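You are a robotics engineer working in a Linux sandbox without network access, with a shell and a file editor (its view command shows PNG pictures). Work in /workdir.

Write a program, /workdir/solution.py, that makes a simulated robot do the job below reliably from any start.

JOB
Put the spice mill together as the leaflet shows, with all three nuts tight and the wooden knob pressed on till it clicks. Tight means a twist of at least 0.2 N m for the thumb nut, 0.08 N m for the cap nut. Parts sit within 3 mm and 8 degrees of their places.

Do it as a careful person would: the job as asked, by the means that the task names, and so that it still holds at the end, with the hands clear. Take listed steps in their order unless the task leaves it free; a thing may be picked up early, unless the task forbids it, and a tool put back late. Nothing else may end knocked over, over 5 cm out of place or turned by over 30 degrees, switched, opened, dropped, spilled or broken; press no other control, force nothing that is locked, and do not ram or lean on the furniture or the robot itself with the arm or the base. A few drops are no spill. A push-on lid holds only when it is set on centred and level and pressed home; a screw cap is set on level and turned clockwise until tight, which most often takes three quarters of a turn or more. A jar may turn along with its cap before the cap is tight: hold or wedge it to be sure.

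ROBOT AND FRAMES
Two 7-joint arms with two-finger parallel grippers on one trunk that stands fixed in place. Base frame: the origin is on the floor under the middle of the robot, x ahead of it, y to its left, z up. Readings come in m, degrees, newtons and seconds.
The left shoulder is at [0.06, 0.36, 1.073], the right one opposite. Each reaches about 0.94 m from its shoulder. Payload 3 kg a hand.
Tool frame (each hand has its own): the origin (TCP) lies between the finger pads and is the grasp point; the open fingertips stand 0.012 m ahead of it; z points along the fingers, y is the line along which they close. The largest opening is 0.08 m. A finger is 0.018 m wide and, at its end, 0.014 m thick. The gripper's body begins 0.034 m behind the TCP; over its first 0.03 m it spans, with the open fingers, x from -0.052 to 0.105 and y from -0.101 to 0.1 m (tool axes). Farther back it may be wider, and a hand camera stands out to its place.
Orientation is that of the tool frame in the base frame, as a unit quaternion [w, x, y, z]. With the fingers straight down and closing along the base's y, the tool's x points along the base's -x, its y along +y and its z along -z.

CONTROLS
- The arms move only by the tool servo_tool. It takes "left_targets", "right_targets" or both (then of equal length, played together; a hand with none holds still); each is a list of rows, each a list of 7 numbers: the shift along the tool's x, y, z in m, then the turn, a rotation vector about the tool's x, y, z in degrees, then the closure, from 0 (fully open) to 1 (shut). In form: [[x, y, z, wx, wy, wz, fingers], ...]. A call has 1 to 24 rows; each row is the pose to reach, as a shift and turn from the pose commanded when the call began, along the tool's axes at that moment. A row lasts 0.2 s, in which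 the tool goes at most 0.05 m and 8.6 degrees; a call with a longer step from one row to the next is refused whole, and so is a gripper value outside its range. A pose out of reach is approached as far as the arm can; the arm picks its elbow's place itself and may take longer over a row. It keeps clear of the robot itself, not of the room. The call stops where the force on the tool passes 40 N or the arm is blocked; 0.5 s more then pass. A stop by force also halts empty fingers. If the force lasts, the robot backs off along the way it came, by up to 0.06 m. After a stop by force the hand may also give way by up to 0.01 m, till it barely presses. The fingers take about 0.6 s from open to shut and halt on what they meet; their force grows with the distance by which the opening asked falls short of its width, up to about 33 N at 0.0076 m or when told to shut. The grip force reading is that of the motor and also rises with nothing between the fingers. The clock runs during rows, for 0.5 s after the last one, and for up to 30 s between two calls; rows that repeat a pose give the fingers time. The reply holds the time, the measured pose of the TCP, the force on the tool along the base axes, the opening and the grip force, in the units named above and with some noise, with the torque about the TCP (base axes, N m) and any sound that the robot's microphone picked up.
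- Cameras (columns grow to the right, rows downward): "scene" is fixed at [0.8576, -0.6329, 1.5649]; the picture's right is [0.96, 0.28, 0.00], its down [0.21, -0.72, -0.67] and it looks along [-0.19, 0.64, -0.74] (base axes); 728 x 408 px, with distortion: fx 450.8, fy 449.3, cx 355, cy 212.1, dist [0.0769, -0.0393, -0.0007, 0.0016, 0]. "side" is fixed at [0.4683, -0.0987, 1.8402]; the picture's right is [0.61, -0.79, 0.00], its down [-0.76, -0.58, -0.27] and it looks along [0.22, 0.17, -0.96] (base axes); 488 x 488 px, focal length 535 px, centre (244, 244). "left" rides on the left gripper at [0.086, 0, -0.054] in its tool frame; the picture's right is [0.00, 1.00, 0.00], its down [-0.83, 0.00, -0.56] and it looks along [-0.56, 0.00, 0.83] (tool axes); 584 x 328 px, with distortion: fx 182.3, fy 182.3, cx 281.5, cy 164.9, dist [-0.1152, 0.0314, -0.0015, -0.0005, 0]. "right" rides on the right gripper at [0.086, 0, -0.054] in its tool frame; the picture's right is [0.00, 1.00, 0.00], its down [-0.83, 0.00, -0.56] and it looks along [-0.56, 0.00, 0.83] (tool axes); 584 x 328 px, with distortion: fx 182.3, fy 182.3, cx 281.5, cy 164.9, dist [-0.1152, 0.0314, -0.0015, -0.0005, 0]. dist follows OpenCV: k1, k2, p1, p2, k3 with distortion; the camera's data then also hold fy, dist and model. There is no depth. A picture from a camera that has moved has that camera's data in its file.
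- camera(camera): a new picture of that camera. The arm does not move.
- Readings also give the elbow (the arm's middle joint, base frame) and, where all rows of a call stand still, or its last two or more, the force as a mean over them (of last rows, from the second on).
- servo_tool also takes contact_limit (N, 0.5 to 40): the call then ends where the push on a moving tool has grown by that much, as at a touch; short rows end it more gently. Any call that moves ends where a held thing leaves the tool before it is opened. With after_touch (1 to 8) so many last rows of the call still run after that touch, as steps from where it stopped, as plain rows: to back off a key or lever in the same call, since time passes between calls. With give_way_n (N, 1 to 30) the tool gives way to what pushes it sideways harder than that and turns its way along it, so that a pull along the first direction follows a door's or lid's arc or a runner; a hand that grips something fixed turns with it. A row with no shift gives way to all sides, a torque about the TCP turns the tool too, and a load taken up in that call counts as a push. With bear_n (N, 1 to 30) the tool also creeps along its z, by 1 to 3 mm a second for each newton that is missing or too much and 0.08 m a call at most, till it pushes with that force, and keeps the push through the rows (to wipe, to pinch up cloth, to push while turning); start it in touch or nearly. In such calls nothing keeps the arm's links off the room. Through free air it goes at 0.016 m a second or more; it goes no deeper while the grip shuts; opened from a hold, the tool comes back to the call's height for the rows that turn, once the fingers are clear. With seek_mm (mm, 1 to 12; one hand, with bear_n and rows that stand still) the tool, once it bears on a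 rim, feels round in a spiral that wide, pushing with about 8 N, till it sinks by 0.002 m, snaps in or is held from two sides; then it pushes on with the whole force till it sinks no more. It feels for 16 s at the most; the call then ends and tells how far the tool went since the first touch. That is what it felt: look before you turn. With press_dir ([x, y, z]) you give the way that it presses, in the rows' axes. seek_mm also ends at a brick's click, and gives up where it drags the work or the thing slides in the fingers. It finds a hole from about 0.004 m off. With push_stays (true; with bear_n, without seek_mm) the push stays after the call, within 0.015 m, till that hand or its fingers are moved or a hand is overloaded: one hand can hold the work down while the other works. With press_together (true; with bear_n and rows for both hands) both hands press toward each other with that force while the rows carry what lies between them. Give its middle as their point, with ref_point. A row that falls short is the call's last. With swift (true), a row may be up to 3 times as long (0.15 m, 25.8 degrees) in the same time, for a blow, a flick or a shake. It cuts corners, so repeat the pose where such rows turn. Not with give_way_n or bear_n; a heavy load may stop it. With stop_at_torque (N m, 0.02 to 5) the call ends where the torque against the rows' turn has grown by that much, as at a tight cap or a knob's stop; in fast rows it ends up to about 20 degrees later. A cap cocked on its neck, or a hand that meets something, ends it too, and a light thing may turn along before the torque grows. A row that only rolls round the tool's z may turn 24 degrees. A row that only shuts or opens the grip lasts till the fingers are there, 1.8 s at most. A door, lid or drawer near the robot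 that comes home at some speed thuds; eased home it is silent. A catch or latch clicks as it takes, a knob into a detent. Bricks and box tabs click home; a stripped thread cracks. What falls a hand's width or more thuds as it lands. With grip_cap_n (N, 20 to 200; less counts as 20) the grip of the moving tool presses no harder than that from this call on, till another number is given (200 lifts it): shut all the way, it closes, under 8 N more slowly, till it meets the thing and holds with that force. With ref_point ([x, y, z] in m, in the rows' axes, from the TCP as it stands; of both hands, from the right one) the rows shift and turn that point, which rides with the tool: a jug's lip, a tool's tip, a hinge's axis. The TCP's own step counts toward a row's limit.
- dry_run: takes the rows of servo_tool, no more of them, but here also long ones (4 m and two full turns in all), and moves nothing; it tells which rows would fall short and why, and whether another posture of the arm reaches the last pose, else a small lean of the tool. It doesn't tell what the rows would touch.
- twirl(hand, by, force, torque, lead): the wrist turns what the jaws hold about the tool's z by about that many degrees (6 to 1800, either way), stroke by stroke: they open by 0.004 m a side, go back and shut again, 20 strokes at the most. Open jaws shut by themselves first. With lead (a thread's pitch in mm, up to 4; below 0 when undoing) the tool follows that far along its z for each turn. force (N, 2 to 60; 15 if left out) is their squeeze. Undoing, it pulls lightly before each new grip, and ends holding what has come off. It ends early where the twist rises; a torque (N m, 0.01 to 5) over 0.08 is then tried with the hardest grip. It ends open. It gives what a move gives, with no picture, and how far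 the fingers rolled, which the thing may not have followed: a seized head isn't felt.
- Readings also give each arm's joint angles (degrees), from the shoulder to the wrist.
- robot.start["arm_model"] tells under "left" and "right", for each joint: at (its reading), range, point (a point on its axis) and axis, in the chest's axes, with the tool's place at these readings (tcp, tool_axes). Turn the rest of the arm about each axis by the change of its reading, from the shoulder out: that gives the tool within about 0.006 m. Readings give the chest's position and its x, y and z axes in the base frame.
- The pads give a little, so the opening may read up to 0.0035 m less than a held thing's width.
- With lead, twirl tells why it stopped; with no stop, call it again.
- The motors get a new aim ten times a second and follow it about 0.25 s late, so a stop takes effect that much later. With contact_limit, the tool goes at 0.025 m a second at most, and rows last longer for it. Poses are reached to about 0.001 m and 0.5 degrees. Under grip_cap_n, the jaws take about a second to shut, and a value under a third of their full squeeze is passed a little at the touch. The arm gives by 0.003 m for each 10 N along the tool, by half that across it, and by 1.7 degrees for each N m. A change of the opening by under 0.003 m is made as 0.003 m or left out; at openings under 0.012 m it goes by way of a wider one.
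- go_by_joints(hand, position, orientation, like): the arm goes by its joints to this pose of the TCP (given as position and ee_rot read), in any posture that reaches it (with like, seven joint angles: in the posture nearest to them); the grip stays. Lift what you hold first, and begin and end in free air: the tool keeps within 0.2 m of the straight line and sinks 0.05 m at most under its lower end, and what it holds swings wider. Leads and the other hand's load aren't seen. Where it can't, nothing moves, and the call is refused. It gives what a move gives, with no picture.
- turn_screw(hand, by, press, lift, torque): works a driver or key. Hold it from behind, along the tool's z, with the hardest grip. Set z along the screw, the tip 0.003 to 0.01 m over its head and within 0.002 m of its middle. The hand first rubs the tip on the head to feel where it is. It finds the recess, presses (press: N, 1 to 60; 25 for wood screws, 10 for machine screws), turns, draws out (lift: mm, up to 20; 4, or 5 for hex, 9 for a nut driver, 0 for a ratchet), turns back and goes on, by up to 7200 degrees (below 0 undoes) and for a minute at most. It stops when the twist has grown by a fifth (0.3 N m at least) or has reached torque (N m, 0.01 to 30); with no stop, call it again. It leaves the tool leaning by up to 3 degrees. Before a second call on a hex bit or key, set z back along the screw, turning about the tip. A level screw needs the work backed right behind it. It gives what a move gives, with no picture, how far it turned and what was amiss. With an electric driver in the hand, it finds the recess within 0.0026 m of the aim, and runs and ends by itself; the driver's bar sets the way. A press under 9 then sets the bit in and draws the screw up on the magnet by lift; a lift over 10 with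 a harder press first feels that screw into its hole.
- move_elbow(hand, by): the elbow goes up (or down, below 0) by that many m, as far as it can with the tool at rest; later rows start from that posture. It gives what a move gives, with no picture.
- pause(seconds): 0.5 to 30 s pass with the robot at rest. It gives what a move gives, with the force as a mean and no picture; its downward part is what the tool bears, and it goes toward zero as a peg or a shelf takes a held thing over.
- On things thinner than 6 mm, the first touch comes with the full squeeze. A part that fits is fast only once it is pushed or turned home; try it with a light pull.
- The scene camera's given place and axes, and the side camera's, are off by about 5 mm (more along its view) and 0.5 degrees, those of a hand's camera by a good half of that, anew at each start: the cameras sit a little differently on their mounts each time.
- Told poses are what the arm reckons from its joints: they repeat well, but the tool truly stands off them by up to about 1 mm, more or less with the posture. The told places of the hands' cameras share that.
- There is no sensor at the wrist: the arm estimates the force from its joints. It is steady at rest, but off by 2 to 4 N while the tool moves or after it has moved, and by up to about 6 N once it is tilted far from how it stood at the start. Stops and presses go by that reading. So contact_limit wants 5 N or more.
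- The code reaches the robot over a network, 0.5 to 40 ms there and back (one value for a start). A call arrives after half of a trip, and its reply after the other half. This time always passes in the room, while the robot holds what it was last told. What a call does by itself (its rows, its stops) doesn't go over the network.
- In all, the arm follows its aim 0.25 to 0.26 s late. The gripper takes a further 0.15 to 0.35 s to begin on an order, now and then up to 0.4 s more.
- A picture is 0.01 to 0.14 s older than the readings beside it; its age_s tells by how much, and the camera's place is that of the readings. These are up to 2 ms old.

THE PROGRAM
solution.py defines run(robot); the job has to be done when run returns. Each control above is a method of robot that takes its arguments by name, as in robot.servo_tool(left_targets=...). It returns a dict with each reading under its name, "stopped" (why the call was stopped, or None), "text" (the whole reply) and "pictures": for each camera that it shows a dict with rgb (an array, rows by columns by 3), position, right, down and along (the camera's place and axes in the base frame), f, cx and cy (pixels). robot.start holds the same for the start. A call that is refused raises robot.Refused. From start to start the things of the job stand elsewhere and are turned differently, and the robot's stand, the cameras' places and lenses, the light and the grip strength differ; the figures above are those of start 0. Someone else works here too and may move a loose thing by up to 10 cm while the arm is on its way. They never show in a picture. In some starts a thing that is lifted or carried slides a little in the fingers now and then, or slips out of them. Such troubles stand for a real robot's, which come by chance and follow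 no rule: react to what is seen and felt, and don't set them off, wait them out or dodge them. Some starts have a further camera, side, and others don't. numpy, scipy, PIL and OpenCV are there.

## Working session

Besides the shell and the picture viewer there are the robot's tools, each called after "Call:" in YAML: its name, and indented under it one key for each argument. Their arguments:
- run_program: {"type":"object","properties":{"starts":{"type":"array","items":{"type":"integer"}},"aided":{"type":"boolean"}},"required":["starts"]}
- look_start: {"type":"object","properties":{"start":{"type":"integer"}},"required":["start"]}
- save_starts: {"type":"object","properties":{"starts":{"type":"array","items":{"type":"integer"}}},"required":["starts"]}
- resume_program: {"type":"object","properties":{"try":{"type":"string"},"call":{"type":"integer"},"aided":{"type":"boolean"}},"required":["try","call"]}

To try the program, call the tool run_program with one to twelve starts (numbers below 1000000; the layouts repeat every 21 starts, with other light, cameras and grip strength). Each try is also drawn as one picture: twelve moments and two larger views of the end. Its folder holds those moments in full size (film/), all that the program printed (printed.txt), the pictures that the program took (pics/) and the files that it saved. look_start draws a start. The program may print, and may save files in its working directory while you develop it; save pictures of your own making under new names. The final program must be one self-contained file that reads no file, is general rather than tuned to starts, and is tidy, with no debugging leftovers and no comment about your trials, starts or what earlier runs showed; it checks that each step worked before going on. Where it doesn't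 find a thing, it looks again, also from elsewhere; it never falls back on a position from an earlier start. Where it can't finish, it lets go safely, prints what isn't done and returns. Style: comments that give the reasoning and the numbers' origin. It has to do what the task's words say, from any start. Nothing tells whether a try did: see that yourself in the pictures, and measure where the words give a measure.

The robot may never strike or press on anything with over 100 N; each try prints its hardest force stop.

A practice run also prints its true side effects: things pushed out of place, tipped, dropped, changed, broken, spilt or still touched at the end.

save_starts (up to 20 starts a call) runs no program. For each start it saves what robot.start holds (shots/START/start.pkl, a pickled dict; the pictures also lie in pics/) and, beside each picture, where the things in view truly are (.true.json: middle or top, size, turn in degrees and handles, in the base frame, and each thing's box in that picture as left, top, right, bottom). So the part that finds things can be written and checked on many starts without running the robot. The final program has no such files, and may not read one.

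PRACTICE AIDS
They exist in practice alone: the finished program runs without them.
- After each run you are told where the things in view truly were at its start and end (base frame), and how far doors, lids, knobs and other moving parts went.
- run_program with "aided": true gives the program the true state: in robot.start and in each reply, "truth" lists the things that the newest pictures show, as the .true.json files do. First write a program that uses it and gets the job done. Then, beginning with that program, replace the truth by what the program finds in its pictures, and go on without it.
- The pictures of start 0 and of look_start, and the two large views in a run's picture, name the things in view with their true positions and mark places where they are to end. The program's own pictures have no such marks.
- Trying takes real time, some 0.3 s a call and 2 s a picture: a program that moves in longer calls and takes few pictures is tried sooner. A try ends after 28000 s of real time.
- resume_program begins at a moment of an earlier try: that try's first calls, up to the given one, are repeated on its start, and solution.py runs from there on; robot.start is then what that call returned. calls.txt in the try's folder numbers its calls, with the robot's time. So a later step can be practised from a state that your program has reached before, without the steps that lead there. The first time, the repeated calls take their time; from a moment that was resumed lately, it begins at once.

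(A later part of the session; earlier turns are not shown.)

```bash
cd /workdir; for d in runs/039_*; do grep -h "MISHAP" $d/log.txt | sed "s/^MISHAP Mishap/${d#runs/039_start}/; s/ F=\[[^]]*\] Mz=[-0-9.]*//; s/  */ /g" | cut -c1-190; done; grep -h "passed\|blocked" runs/039_*/log.txt | grep '!!' | cut -c1-220; for d in runs/039_*; do echo -n "${d#runs/039_start} "; grep "truth crank\|truth knob" $d/log.txt | tail -2 | sed 's/.*truth \([a-z]*\).*in case/\1/' | tr '\n' ' '; echo; done
```

```text
129('the left arm was held up on its way, or lost its load') ["t=191 p=[734.3 310.7 938.8] w=0.0 g=19.5 the held thing left the tool; the commanded pose {'heard': 'thud'}"]
129('the bridge is not where it was') ['t=441 p=[ 804.8 -214.9 805.2] w=0.0 g=25.7 ']
129('the right arm was held up on its way, or lost its load') ["t=535 p=[829.9 -62.7 999.9] w=0.0 g=22.6 the held thing left the tool; the commanded pose {'heard': 'thud'}"]
129('the fingers did not get the bush') ['t=627 p=[ 796.6 -112. 759.2] w=22.4 g=32.6 ']
129('the fingers did not get the bush') ['t=724 p=[ 796.4 -107.9 758.7] w=22.8 g=32.9 ']
129('the fingers did not get the bush') ['t=806 p=[ 796.9 -109.2 759.7] w=22.8 g=32.7 ']
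129('the fingers did not get the bush') ['t=885 p=[ 795.7 -110.3 759.8] w=22.4 g=33.3 ']
129('the fingers did not get the bush') ['t=984 p=[ 794.8 -113.7 758.4] w=22.4 g=33.2 ']
129('the fingers did not get the bush') ['t=1081 p=[ 795.1 -111.9 757.5] w=22.4 g=33.0 ']
129('the fingers did not get the bush') ['t=1170 p=[ 794.5 -108. 759.2] w=22.8 g=32.8 ']
131('the spacer is not where it was') ['t=1061 p=[ 760.8 -152.7 805.3] w=43.7 g=0.1 ']
132('the fingers did not get down to the hopper') ['t=277 p=[871.7 341.1 799.5] w=19.7 g=0.2 the force on the tool changed by as much as was a ']
137('the crank was held up or lost') ['t=920 p=[642.5 -22. 779. ] w=0.0 g=18.6 the held thing left the tool; the commanded pose ']
138('not found: ring') ['t=140 p=[ 916.7 -179.4 803.8] w=80.0 g=0.1 ']
138('not found: ring') ['t=240 p=[ 920. -185.5 818.5] w=80.0 g=0.0 ']
138('the left arm fell short') ["t=457 p=[ 736. 135.9 1003.6] w=24.6 g=25.9 {'left hand out of reach, approached as far as the arm can': 'row 1 (row 1: joint 5, 6 at its end (1 is at the sho
139('the bridge is not where it was') ['t=439 p=[ 809.6 -214.6 805.3] w=0.0 g=32.5 ']
139('the spacer is not down on its place') ['t=1103 p=[662.3 48.8 967.5] w=32.6 g=0.0 ']
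142('the left arm fell short') ["t=155 p=[641.2 103.8 973.5] w=59.5 g=37.6 {'left hand out of reach, approached as far as the arm can': 'row 1 (row 1: joint 5, 6 at its end (1 is at the shou
142('not found: drawer') ['t=243 p=[659.2 206.8 819. ] w=79.6 g=0.0 ']
144('the bridge is not where it was') ['t=383 p=[ 853.9 -110.6 810.3] w=0.0 g=31.0 ']
145('the left arm fell short') ["t=154 p=[654.6 151.3 976. ] w=59.5 g=36.5 {'left hand out of reach, approached as far as the arm can': 'row 1 (row 1: joint 5, 6 at its end (1 is at the shou
145('the knob is not down on its place') ['t=1726 p=[634.4 80. 989.6] w=30.4 g=0.1 ']
146('the drawer is not where it was') ['t=100 p=[605.7 243.5 817.8] w=75.0 g=0.1 ']
  !! right <genexpr><play<<genexpr><move<draw_case<attempt t=130 p=[755.8  44.5 770.9] F=[-4.1 -1.1  4.6] Mz=-0.38 w=35.3 g=28.5  the force on the tool passed its limit at 40 N (t  [36.1, 63.0, -9.6, 72.7, -87.0, 16.9, -
  !! left <genexpr><play<<genexpr><move<draw_case<attempt t=112 p=[712.8  83.7 770.5] F=[-0.4  1.7 -1.4] Mz=-0.30 w=35.5 g=37.9  the force on the tool passed its limit at 40 N (t  [42.2, 51.8, -15.6, 95.0, -82.5, 35.9, -
  !! left <genexpr><play<<genexpr><move<draw_case<attempt t=110 p=[722.4  94.5 770.8] F=[-5.1  3.9 -2. ] Mz=-0.64 w=35.5 g=36.6  the force on the tool passed its limit at 40 N (t  [39.8, 51.8, -15.7, 94.1, -75.6, 32.0, -
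129 
130 knob [ 86.3  -1.5 179. ] -23 crank [ -0.2   1.5 169. ] -2 
131 knob [ 84.5  -0.8 180. ] -8 crank [ -1.3   0.6 170. ] -1 
132 knob [ 87.  -3. 179.] 8 crank [  0.  -2. 169.] 0 
133 knob [ 85.   -1.5 180. ] -3 crank [ -1.    1.2 170. ] -2 
137 knob [ 8.66e+01 -1.00e-01  1.79e+02] 7 crank [ -0.   -0.3 170. ] 2 
138 knob [ 85.4  -4.4 179. ] 11 crank [-1.7e+00  1.0e-01  1.7e+02] -2 
139 knob [ 84.1  -0.6 180. ] 6 crank [ -2.2   0.4 170. ] -1 
142 knob [ 84.5  -3.  180. ] -12 crank [ -2.2   0.3 170. ] 0 
144 knob [ 85.6   0.4 179. ] -27 crank [ -0.7   0.  169. ] 0 
145 knob [ 83.4   8.4 180. ] 59 crank [ -1.7   0.6 170. ] -1 
146 knob [ 86.1  -2.6 179. ] 30 crank [ -1.2  -0.2 170. ] 0 
```

```bash
cd /workdir && ls && wc -l src/*.py && cat mk.sh && cat y1.py && cat dv.py
```

```text
ba.py
base0.py
crop.py
crop2.py
d1.py
d2.py
d3.py
dev.py
dims.py
dims2.py
ds.py
dv.py
e1.py
e2.py
e3.py
e4.py
e5.py
e_.py
ed.py
emb.py
land.py
layouts.pkl
leaflets.pkl
lg.sh
lib.py
mk.sh
mont.py
ms.sh
o.png
o1.txt
o1b.txt
o2.png
o2.txt
o2b.txt
ov.py
pics
rect.py
rs.sh
runs
shots
sim.py
solution.py
src
src_033
src_034
src_035
src_037
src_v1
src_v2
start0
sv.py
t1.py
t10.py
t11.py
t12.py
t13.py
t14.py
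t15.py
t16.py
t17.py
t18.py
t19.py
t2.py
t20.py
t21.py
t22.py
t23.py
t24.py
t25.py
t26.py
t27.py
t28.py
t29.py
t3.py
t30.py
t4.py
t5.py
t6.py
t7.py
t8.py
t9.py
tf.py
tmp
tplan.py
tplan2.py
tv.py
x1.py
x10.py
x11.py
x12.py
x2.py
x3.py
x4.py
x5.py
x6.py
x7.py
x8.py
x9.py
xb.py
xc.py
y1.py
y2.py
y3.py
y4.py
y5.py
y6.py
   232 src/a_geom.py
    43 src/b_models.py
   203 src/c_view.py
   147 src/d_arm.py
   249 src/e_plan.py
   158 src/f_find.py
   113 src/g_bench.py
   240 src/h_eyes.py
   278 src/i_hands.py
   356 src/j_job.py
  2019 total
#!/bin/bash
cd /workdir; cat src/[a-y]_*.py > lib.py

main=run
import os
START=int(os.getcwd().split('start')[-1]) if 'start' in os.getcwd() else -1
def run(robot):
    AIDED[0]='truth' in robot.start
    print('cwd',os.getcwd())
    try: main(robot)
    except Exception: print(traceback.format_exc())
    builtins.print(open('log.txt').read().splitlines()[-1][:300], '| mishaps', open('log.txt').read().count('MISHAP'))

# ---------- dev harness ----------
import json, pickle, time, traceback
NAMES={'mill case':('case',(0,0,0)),'spice drawer':('drawer',(0,-28,0)),'mill shaft':('shaft',(0,0,0)),'cone burr':('cone',(0,0,0)),'ring burr':('ring',(0,0,0)),
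 'brass hopper':('hopper',(0,0,0)),'iron bridge':('bridge',(0,0,0)),'bronze bush':('bush',(0,0,0)),'spacer ring':('spacer',(0,0,0)),'crank arm':('crank',(-42,0,0)),
 'thumb nut':('thumb nut',(0,0,0)),'cap nut':('cap nut',(0,0,0)),'wooden knob':('knob',(0,0,0)),'shaft holder':('holder',(0,0,0)),'mill leaflet':('leaflet',(0,0,0))}
ORDER=['drawer','shaft','cone','ring','hopper','bridge','bush','thumb nut','second thumb nut','spacer','crank','cap nut','knob']
def truth(*rs):
    T={}; seen=set()
    for r in rs:
      for t in r.get('truth') or []:
        k=(t['name'],tuple(t['centre']))
        if t['name'] in NAMES and k not in seen:
            seen.add(k); n,off=NAMES[t['name']]
            P=Pose.upright([t['centre'][0]*1000,t['centre'][1]*1000,t['foot_top_z'][0]*1000],t['yaw'])@Pose(off); P.tilt=t['tilt']; P.top=t['foot_top_z'][1]*1000; P.raw=t
            T['second '+n if n in T and n=='thumb nut' else n]=P
    return T
def show(P): return f"{P.p.round(1)} yaw {P.yaw:.1f} lean {P.lean:.1f}"
def keep(v,name):
    pickle.dump({k:(dict(p=x.p,R=x.R) if isinstance(x,Pose) else x) for k,x in v.__dict__.items() if k not in('smooth','cache','tones')}|{'rgb':v.rgb.astype(np.uint8)},open(name+'.pkl','wb'))
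def loadv(name):
    d=pickle.load(open(name if name.endswith('.pkl') else name+'.pkl','rb')); v=View.__new__(View)
    for k,x in d.items(): setattr(v,k,Pose(x['p'],x['R']) if isinstance(x,dict) else x)
    v.rgb=v.rgb.astype(np.float32); v.smooth=cv2.GaussianBlur(v.rgb,(0,0),0.6); return v
def overlay(v,items,name,s=3):
    im=cv2.resize(v.rgb.astype(np.uint8),None,fx=s,fy=s,interpolation=cv2.INTER_CUBIC)
    for sh,pose in items:
        t=Trace(v,sh,pose,3,[i for i in items if i[0] is not sh])
        if len(t.points)==0: continue
        f,w=t.peaks(1.0)
        for (a,b),k in zip((t.pixels+0.5)*s-0.5,w*(abs(f)<1)): cv2.circle(im,(int(round(a)),int(round(b))),1,(0,255,0) if k>0.2 else (255,0,255),-1)
    cv2.imwrite(name+'.png',im[...,::-1])
Arm.squeeze=property(lambda a:a.read("grasp_force")); Arm.force=property(lambda a:np.array(a.reply.get(f"{a.name}_mean force",a.read("wrist_force"))))
def state(a):
    r=a.reply; stop=(r['stopped'] or '').split(':',1)[-1][:50]
    extra={k:v for k,v in r.items() if not k.startswith(('left_','right_','chest','stop')) and k not in('t','text','pictures','truth','arm_model') and 'allow a turn' not in k}
    return f"t={r['t']:.0f} p={a.pose.p.round(1)} F={a.force.round(1)} Mz={a.read('moment')[2]:.2f} w={a.width:.1f} g={a.squeeze} {stop} {extra or ''}"
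COUNT=[0]; TRUE={}
def err(job,p,pose):
    G=min((TRUE[k] for k in TRUE if k.endswith(p.name.replace('second ',''))),key=lambda G:flat(G.p-pose.p),default=None)
    return '' if G is None else f"[err {flat(G.p-pose.p):.1f} {wrap(pose.yaw-G.yaw,p.period) if p.period>10 else 0:.0f}d tilt {G.tilt}]"
def err2(p,pose):
    c=pose((p.shape.low+p.shape.high)/2); G=min((TRUE[k] for k in TRUE if k.endswith(p.name.replace('second ',''))),key=lambda G:flat(G.p-c),default=None)
    return '' if G is None else f"[err {(c-np.array(G.raw['centre'])*1000).round(1)} tilt {G.tilt}]"
def note(self,what,*x):
    COUNT[0]+=1; n=COUNT[0]
    if what=='plan':
        p,q=x; print(f"plan {p.name} at {show(p.pose)}:",q and f"{q.arm.name} cost {q.cost:.1f} tilt {180-(p.pose@q.grip).lean:.0f}->{180-(q.goal@q.grip).lean:.0f} wind {q.arm.winding(p.pose@q.grip):.0f}->{q.arm.winding(q.goal@q.grip):.0f} goal {show(q.goal)} t={max(a.reply['t'] for a in self.arms):.0f}")
    elif what=='confirm':
        v,p,pose,q=x; print(f"  #{n} confirm {p.name} moved {(pose.p-p.pose.p)[:2].round(1)} {wrap(pose.yaw-p.pose.yaw):.1f} lean {pose.lean:.0f} q {q:.2f}"); v.meta=(p.name,pose.p,pose.R,p.pose.p,p.pose.R); keep(v,f"v{n:03d}_confirm_{p.name}")
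    elif what=='sight':
        v,a,pose,q,slid,sq=x; p0=a.pose@a.held; print(f"  #{n} sight {a.load.name} moved {(pose.p-p0.p).round(1)} {wrap(pose.yaw-p0.yaw):.1f} q {q:.2f} | slid {(slid.p-p0.p).round(1)} q {sq:.2f} w={a.width:.1f}")
        v.meta=(a.load.name,p0.p,p0.R,self.case.pose.p,self.case.pose.R); keep(v,f"v{n:03d}_sight_{a.load.name}")
    elif what=='mount':
        a,case,q=x; print('mount',a.name,a.mount.p.round(2),Rotation.from_matrix(a.mount.R).as_rotvec(degrees=True).round(2),show(case),round(q,2))
    elif what=='survey':
        for i,v in enumerate(x[0]): keep(v,f"v{n:03d}_sv{i}")
        TRUE.clear(); TRUE.update(alltruth(self.robot,'left','scene','side')); print(f"#{n} survey t={max(a.reply['t'] for a in self.arms):.0f} cpu={time.process_time():.0f}",{k:(*P.p.round().astype(int).tolist(),P.tilt) for k,P in TRUE.items() if P.tilt>5 and k!='leaflet'})
        pickle.dump({k:(P.p,P.R,P.raw) for k,P in TRUE.items()},open(f"v{n:03d}_truth.pkl",'wb'))
    elif what=='found':
        p,m,pose=x; print(f"  found {p.name} {m:.2f}",pose and show(pose)+err(self,p,pose))
    elif what=='examined':
        p,m,pose,V=x; TRUE.update(alltruth(self.robot,self.working[0].name)); print(f"  #{n} examined {p.name} {m:.2f}",pose and show(pose)+err2(p,pose))
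        for i,v in enumerate(V): v.meta=(p.name,*((pose.p,pose.R) if pose else ())); keep(v,f"v{n:03d}_ex{i}")
    elif what=='inspect':
        v,p,pose,high,q=x; print(f"  #{n} inspect {p.name} high {high:.1f} lean {pose.lean:.0f} q {q:.2f}"); v.meta=(p.name,pose.p,pose.R); keep(v,f"v{n:03d}_inspect_{p.name}")
    elif what=='mishap':
        print('MISHAP',repr(x[0]),[state(a) for a in self.working]); 
        if not isinstance(x[0],(Mishap,self.robot.Refused)): print(traceback.format_exc())
        for a in self.working:
            keep(a.look(),f"v{n:03d}_mishap_{a.name}")
            if a.load: tell(self,a.load.name,cams=(a.name,'scene','side'))
    elif what=='done':
        print('DONE',x[0][0],f"t={max(a.reply['t'] for a in self.arms):.0f}")
        if AIDED[0]: tell(self,x[0][2].name if len(x[0])>2 else 'case',*(('shaft','cone') if 'crank' in x[0][0] and 'turn' in x[0][0] else ()),cams=('scene',))
        hook(self,x[0])
    else:
        print(' ',what,*[state(i) if isinstance(i,Arm) else i.name if isinstance(i,Part) else show(i) if isinstance(i,Pose) else np.round(i,2) if isinstance(i,(float,np.ndarray)) else i for i in x])
Bench.note=note; AIDED=[False]
def hook(job,step): pass
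def alltruth(robot,*cams):
    rs=[]
    for c in cams or ('scene','side'):
        try: rs.append(robot.camera(camera=c))
        except robot.Refused: pass
    return truth(*rs)
def tell(job,*names,cams=()):
    T=alltruth(job.robot,*cams)
    for n in names:
        for m in T:
            if m.endswith(n.replace('second ','')):
                P=T[m]; C=T.get('case',job.case.pose); print('    truth',m,P.p.round(1),'tilt',P.tilt,'| in case',(C.inverse()@P).p.round(1),round(wrap(P.yaw-C.yaw)))
    return T

_servo=Arm.servo
def servo(self,rows,**o):
    ok=_servo(self,rows,**o); r=self.reply
    if self.short or 'passed' in str(r['stopped']) or 'blocked' in str(r['stopped']) or 'thud' in str(r.get('heard')):
        print('  !!',self.name,'<'.join(f.name for f in traceback.extract_stack()[-7:-1][::-1]),state(self),self.read('joint angles'))
    return ok
Arm.servo=servo
import builtins
LOG=[]
def print(*a,**k):
    if not LOG: LOG.append(open('log.txt','w'))
    builtins.print(*a,file=LOG[0],flush=True)
```

```bash
cd /workdir && cat lg.sh ms.sh rs.sh; ls runs | tail -30
```

```text
#!/bin/bash
# compact log: lg.sh run [from-pattern]
sed -n "/${2:-.}/,\$p" runs/$1/log.txt | grep -v "^  case \|^setback\|^DONE\|unwound" | sed 's/the force on the tool changed by as much as was a/touch/; s/ Mz=[-0-9.]*//; s/ F=\[[^]]*\]//; s/  */ /g' | cut -c1-${3:-170}
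#!/bin/bash
# ms.sh run [before] [after] [width]: the mishaps with context
./lg.sh $1 . ${4:-210} | grep -v "twirl\|confirm.*q 0.[6-9]\|found.*err [0-3]\.[0-9] \|^ *[~^]\|^ unwind" | sed 's/Mishap//; s/ yaw \([-0-9.]*\) lean 0.0/ y\1/g; s/; the commanded pose//' | grep -B${2:-4} -A${3:-4} "MISHAP"
#!/bin/bash
# rs.sh RUN_DIR NAME [width]: the log of one drop test
awk -v n="===== $2" '$0==n{f=1} f&&/^RESULT/{print;exit} f' runs/$1/log.txt | sed -n '/DROPPED/,$p' | grep -v "^  found\|^  case\|^setback\|unwound" | sed 's/  */ /g' | cut -c1-${3:-170}
036_start112
036_start113
036_start114
036_start115
036_start116
037_start105
038_start117
038_start118
038_start119
038_start120
038_start121
038_start122
038_start123
038_start124
038_start125
038_start126
038_start127
038_start128
039_start129
039_start130
039_start131
039_start132
039_start133
039_start137
039_start138
039_start139
039_start142
039_start144
039_start145
039_start146
```

```bash
cd /workdir && cat src/a_geom.py src/b_models.py
```

```text
import itertools
from functools import cached_property

import cv2
import numpy as np
from scipy.ndimage import binary_fill_holes, map_coordinates, maximum_filter
from scipy.optimize import least_squares
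from scipy.spatial import Delaunay, cKDTree
from scipy.spatial.transform import Rotation

# Lengths are millimetres and angles degrees throughout; only class Arm speaks metres to the robot.
X, Y, Z = np.eye(3)


def turn(axis, degrees):
    return Rotation.from_rotvec(np.asarray(axis, float) * degrees, degrees=True).as_matrix()


def heading(degrees):
    return np.array([np.cos(np.radians(degrees)), np.sin(np.radians(degrees)), 0.0])


def bearing(vector):
    return float(np.degrees(np.arctan2(vector[1], vector[0])))


def wrap(degrees, period=360.0):
    return (degrees + period / 2) % period - period / 2


def flat(vector):
    return float(np.hypot(vector[0], vector[1]))


def unit(vectors):
    return vectors / (np.linalg.norm(vectors, axis=-1, keepdims=True) + 1e-12)


class Pose:
    """A rigid placement: rotation R and origin p."""

    def __init__(self, p=(0, 0, 0), R=np.eye(3)):
        self.p, self.R = np.array(p, float), np.array(R, float)

    @staticmethod
    def upright(p, yaw=0.0):
        return Pose(p, turn(Z, yaw))

    def __matmul__(self, other):
        return Pose(self.p + self.R @ other.p, self.R @ other.R)

    def __call__(self, points):
        return np.asarray(points, float) @ self.R.T + self.p

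    def inverse(self):
        return Pose(-self.R.T @ self.p, self.R.T)

    def shifted(self, by):
        return Pose(self.p + by, self.R)

    def turned(self, axis, degrees, about=None):
        about, R = self.p if about is None else about, turn(axis, degrees)
        return Pose(about + R @ (self.p - about), R @ self.R)

    def angle_to(self, other):
        return float(np.degrees(Rotation.from_matrix(self.R.T @ other.R).magnitude()))

    def toward(self, other, share):
        spin = Rotation.from_matrix(self.R.T @ other.R).as_rotvec() * share
        return Pose(self.p + (other.p - self.p) * share, self.R @ Rotation.from_rotvec(spin).as_matrix())

    @property
    def yaw(self):
        return bearing(self.R[:, 0])

    @property
    def lean(self):
        return float(np.degrees(np.arccos(np.clip(self.R[2, 2], -1, 1))))


class Round:
    """An upright cylinder or cone from z0 to z1, of diameter d0 below and d1 above."""

    def __init__(self, d0, z0, z1, d1=None, at=(0, 0), cut=False):
        self.r0, self.r1 = d0 / 2, (d0 if d1 is None else d1) / 2
        self.z0, self.z1, self.at, self.cut = z0, z1, np.array([*at, 0.0]), cut

    def depth(self, points):
        """How far points lie outside (below 0: inside), roughly."""
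        z = points[..., 2]
        radius = self.r0 + (self.r1 - self.r0) * np.clip((z - self.z0) / (self.z1 - self.z0), 0, 1)
        out = np.hypot(points[..., 0] - self.at[0], points[..., 1] - self.at[1]) - radius
        return np.maximum(out, np.maximum(self.z0 - z, z - self.z1))

    def creases(self, step):
        for radius, z in ((self.r0, self.z0), (self.r1, self.z1)):
            angle = np.linspace(0, 2 * np.pi, max(12, int(2 * np.pi * radius / step)), endpoint=False)
            out = np.c_[np.cos(angle), np.sin(angle), 0 * angle]
            yield self.at + out * radius + Z * z, np.cross(Z, out)

    def outlines(self, eye, step):
        """The two lines along which sight rays from eye graze the side."""
        eye = eye - self.at
        radius = self.r0 + (self.r1 - self.r0) * (eye[2] - self.z0) / (self.z1 - self.z0)
        if abs(radius) < flat(eye):
            for side in (-1, 1):
                out = heading(bearing(eye) + side * np.degrees(np.arccos(radius / flat(eye))))
                yield segment(self.at + out * self.r0 + Z * self.z0, self.at + out * self.r1 + Z * self.z1, step)


class Prism:
    """An upright prism over a convex polygon whose corners run anticlockwise."""

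    def __init__(self, corners, z0, z1, cut=False):
        self.corners, self.z0, self.z1, self.cut = np.array(corners, float), z0, z1, cut
        along = unit(np.roll(self.corners, -1, 0) - self.corners)
        self.normals = np.c_[along[:, 1], -along[:, 0]]
        self.offsets = (self.normals * self.corners).sum(1)

    def depth(self, points):
        out = np.maximum(self.z0 - points[..., 2], points[..., 2] - self.z1)
        for (nx, ny), offset in zip(self.normals, self.offsets):
            out = np.maximum(out, points[..., 0] * nx + points[..., 1] * ny - offset)
        return out

    def creases(self, step):
        for a, b in zip(self.corners, np.roll(self.corners, -1, 0)):
            yield segment([*a, self.z0], [*b, self.z0], step)
            yield segment([*a, self.z1], [*b, self.z1], step)
            yield segment([*a, self.z0], [*a, self.z1], step)

    def outlines(self, eye, step):
        return ()


def segment(a, b, step):
    a, b = np.array(a, float), np.array(b, float)
    count = max(2, int(np.linalg.norm(b - a) / step))
    return a + np.outer((np.arange(count) + 0.5) / count, b - a), np.tile(unit(b - a), (count, 1))


def box(x0, x1, y0, y1, z0, z1, cut=False):
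    return Prism([(x0, y0), (x1, y0), (x1, y1), (x0, y1)], z0, z1, cut)


def hexagon(across_flats, z0, z1, cut=False):
    """A hexagon with two flats facing along x, as on all keyed parts of the mill."""
    return Prism([heading(30 + 60 * k)[:2] * across_flats / np.sqrt(3) for k in range(6)], z0, z1, cut)


class Shape:
    """A solid made by adding and cutting pieces in turn, with the edges that a camera can see on it."""

    def __init__(self, *pieces, step=1.2):
        self.pieces, self.step = pieces, step
        points, tangents = (np.vstack(c) for c in zip(*(c for p in pieces for c in p.creases(step))))
        # The share of a small circle round an edge that lies in the solid tells a sharp crease from
        # a shallow one, and both from lines that are buried or in the air.
        a = unit(np.cross(tangents, [0.3, 0.2, 1.0]))
        angle = (np.arange(24)[:, None, None] + 0.37) * np.pi / 12
        ring = points + 0.3 * (a * np.cos(angle) + np.cross(tangents, a) * np.sin(angle))
        share = (self.depth(ring) < 0).mean(0)
        real = (share > 0.05) & (share < 0.95) & (abs(share - 0.5) > 0.03)
        self.points, self.tangents, self.sharp = points[real], tangents[real], abs(share[real] - 0.5) > 0.15
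        self.low, self.high = self.points.min(0), self.points.max(0)
        self.radius = float(np.hypot(*self.points[:, :2].T).max())
        # Points 4 mm apart all over the surface, and across its openings.
        grid = np.stack(np.meshgrid(*(np.arange(a - 1, b + 3, 4.0) for a, b in zip(self.low, self.high))), -1).reshape(-1, 3)
        grid = grid[abs(self.depth(grid)) <= 2]
        slope = unit(np.stack([self.depth(grid + 0.05 * e) - self.depth(grid - 0.05 * e) for e in (X, Y, Z)], 1))
        self.skin = np.vstack([grid - slope * self.depth(grid)[:, None], self.points[::2]])

    def depth(self, points):
        out = np.full(points.shape[:-1], 1e6)
        for piece in self.pieces:
            out = np.maximum(out, -piece.depth(points)) if piece.cut else np.minimum(out, piece.depth(points))
        return out

    @cached_property
    def corners(self):
        """For each added piece, points whose hull it is."""
        return [np.vstack([line for line, _ in piece.creases(self.step)]) for piece in self.pieces if not piece.cut]

    @cached_property
    def walls(self):
        """The skin without the points that lie across openings."""
        return self.skin[(self.depth(self.skin + np.array(list(itertools.product((-0.4, 0.4), repeat=3)))[:, None]) < 0).any(0)]

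    @cached_property
    def middle(self):
        """The centre of gravity."""
        grid = self.low + (self.high - self.low) * (np.indices((40, 40, 40)).reshape(3, -1).T + 0.5) / 40
        return grid[self.depth(grid) < 0].mean(0)

    def blocks(self, points, eye, margin=-0.12):
        """Whether the solid, grown by margin, stands between each of points and eye."""
        rays = unit(eye - points) + 1e-9
        ends = (np.stack([self.low - 2 - margin, self.high + 2 + margin])[:, None] - points) / rays
        near = np.maximum(ends.min(0).max(1), 0.5)
        far = np.minimum(ends.max(0).min(1), np.linalg.norm(eye - points, axis=1))
        blocked, crossing = np.zeros(len(points), bool), far > near
        steps = near[crossing] + (far - near)[crossing] * np.linspace(0, 1, 48)[:, None] ** 1.7
        blocked[crossing] = (self.depth(points[crossing] + steps[..., None] * rays[crossing]) < margin).any(0)
        return blocked

    def edges(self, eye):
        """Points and tangents of the sharp creases and the outlines that are seen from eye."""
        behind = self.points + unit(self.points - eye) * np.array([0.5, 1.5])[:, None, None]
        wanted = self.sharp | (self.depth(behind) > 0).all(0)
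        points, tangents = [self.points[wanted]], [self.tangents[wanted]]
        for piece in self.pieces:
            if not piece.cut:
                for line, along in piece.outlines(eye, self.step):
                    bare = abs(self.depth(line)) < 0.05
                    points.append(line[bare])
                    tangents.append(along[bare])
        points, tangents = np.vstack(points), np.vstack(tangents)
        seen = ~self.blocks(points, eye)
        return points[seen], tangents[seen]


def rests(shape, period):
    """The ways in which shape can lie on a table, least tilted first, as poses with its middle over the origin."""
    found, points = [], shape.points - shape.middle
    for toward in range(0, min(period, 271), 90):
        turns = [turn(Y, tilt) @ turn(Z, -toward) for tilt in range(-8, 189)]
        height = np.array([-(points @ R[2]).min() for R in turns])
        # A rest is a least height of the middle, which a tilt of 8 degrees either way raises by a hundredth or more.
        found += [Pose(Z * height[i] - turns[i] @ shape.middle, turns[i]) for i in range(8, 189)
                  if height[i] == height[i - 8:i + 9].min() and min(height[i - 8], height[i + 8]) > 1.011 * height[i]]
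    found.sort(key=lambda rest: rest.lean)
    return [rest for i, rest in enumerate(found) if all(rest.R[2] @ other.R[2] < 0.97 for other in found[:i])]


def lathe(*profile):
    """Pieces of a turned body from (diameter, height) pairs, bottom to top."""
    return [Round(d0, z0, z1, d1) for (d0, z0), (d1, z1) in zip(profile, profile[1:]) if z1 > z0]


def bore(diameter, z0, z1, top=None, at=(0, 0)):
    return Round(diameter, z0 - 0.01, z1 + 0.01, top, at, cut=True)


TABLE = 740.0
STUDS = (-50.0, 50.0)
CASE = Shape(box(-74.5, 74.5, -64.5, 64.5, 0, 14), box(-63, 63, -52, 52, 14, 84),
             box(-27.9, 27.9, -52.01, 40, 14, 52.6, cut=True), Round(62, 84, 93), hexagon(46.1, 84, 93.01, cut=True),
             bore(34, 60, 84), Round(16, 60, 80), bore(10, 60, 80),
             *(Round(d, z0, z1, at=(x, 0)) for x in STUDS for d, z0, z1 in ((11.8, 84, 140), (5.6, 140, 160))), step=2)
HOLDER = Shape(box(-30, 30, -30, 30, 0, 26), bore(10, 7, 26), step=1.5)
SHAFT = Shape(Round(9.4, 0, 19), Round(16, 19, 23), Round(10.8, 23, 40.6), Round(9.4, 40.6, 110.5),
              Round(8.5, 110.5, 120.8), Round(5.6, 120.8, 130.5))
SHAFT_TOP = Shape(Round(9.4, 106, 110.5), hexagon(7.9, 110.5, 120.8), Round(5.6, 120.8, 130.5), step=0.4)
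DRAWER = Shape(box(-26, 26, 0, 83, 0, 36), box(-22.7, 22.7, 3.5, 80.2, 1.5, 36.01, cut=True),
               box(-29.5, 29.5, -8.8, 0, 0, 43), box(-7.9, 7.9, -25.5, -16.2, 19, 24), step=2)
CONE = Shape(Round(29, 0, 24, 20.5), hexagon(10.6, -0.01, 24.01, cut=True), step=0.8)
RING = Shape(hexagon(44.6, 0, 21.3), bore(34.4, 0, 21.3, 33.3))
HOPPER = Shape(Round(59.6, 0, 12), Round(59.6, 12, 41.7, 82.3), bore(53.4, 12, 41.7, 76.1), bore(40.7, 0, 12), step=2)
BRIDGE = Shape(box(-62.8, 62.8, -13, 13, 0, 10), bore(17, 0, 10), *(bore(7.2, 0, 10, at=(x, 0)) for x in STUDS))
BUSH = Shape(Round(15.5, 0, 10), Round(23.8, 10, 20), bore(10.1, 0, 20))
NUT = Shape(Round(15.5, 0, 5), Round(26.8, 5, 15), bore(6.4, 0, 15))
SPACER = Shape(Round(27.8, 0, 12), bore(10.4, 0, 12))
CRANK = Shape(Round(24.3, 0, 10), box(0, 85, -6.2, 6.2, 0, 8.3), Round(19.5, 0, 10, at=(85, 0)),
              Round(5.5, 10, 26, at=(85, 0)), hexagon(8.6, -0.01, 10.01, cut=True))
CAP = Shape(*lathe((26.2, 0), (26.2, 16), (21.6, 19.3), (10, 21)))
KNOB = Shape(*lathe((18.8, 0), (18.8, 17), (25.8, 21.5), (25.8, 30.5), (21, 32.5), (12, 34)))
LEAFLET, LEAFLET_LEAN = Shape(box(-210, 210, 0, 4, 0, 306), step=5), 30

FINGER = Shape(box(-9, 9, 0, 14.5, -9, 12), box(-10, 10, 2, 20, -22, -6), box(-11, 11, 6, 27, -36, -18), step=3)
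PALM = Shape(box(-20, 20, -101, 101, -60, -34), step=8)
CAMERA = Pose([86, 0, -54], np.c_[[0, 1, 0], [-0.8271, 0, -0.5621], [-0.5621, 0, 0.8271]])


def hand_pieces(width):
    return [(PALM, Pose()), (FINGER, Pose(Y * width / 2)), (FINGER, Pose.upright(-Y * width / 2, 180))]
```

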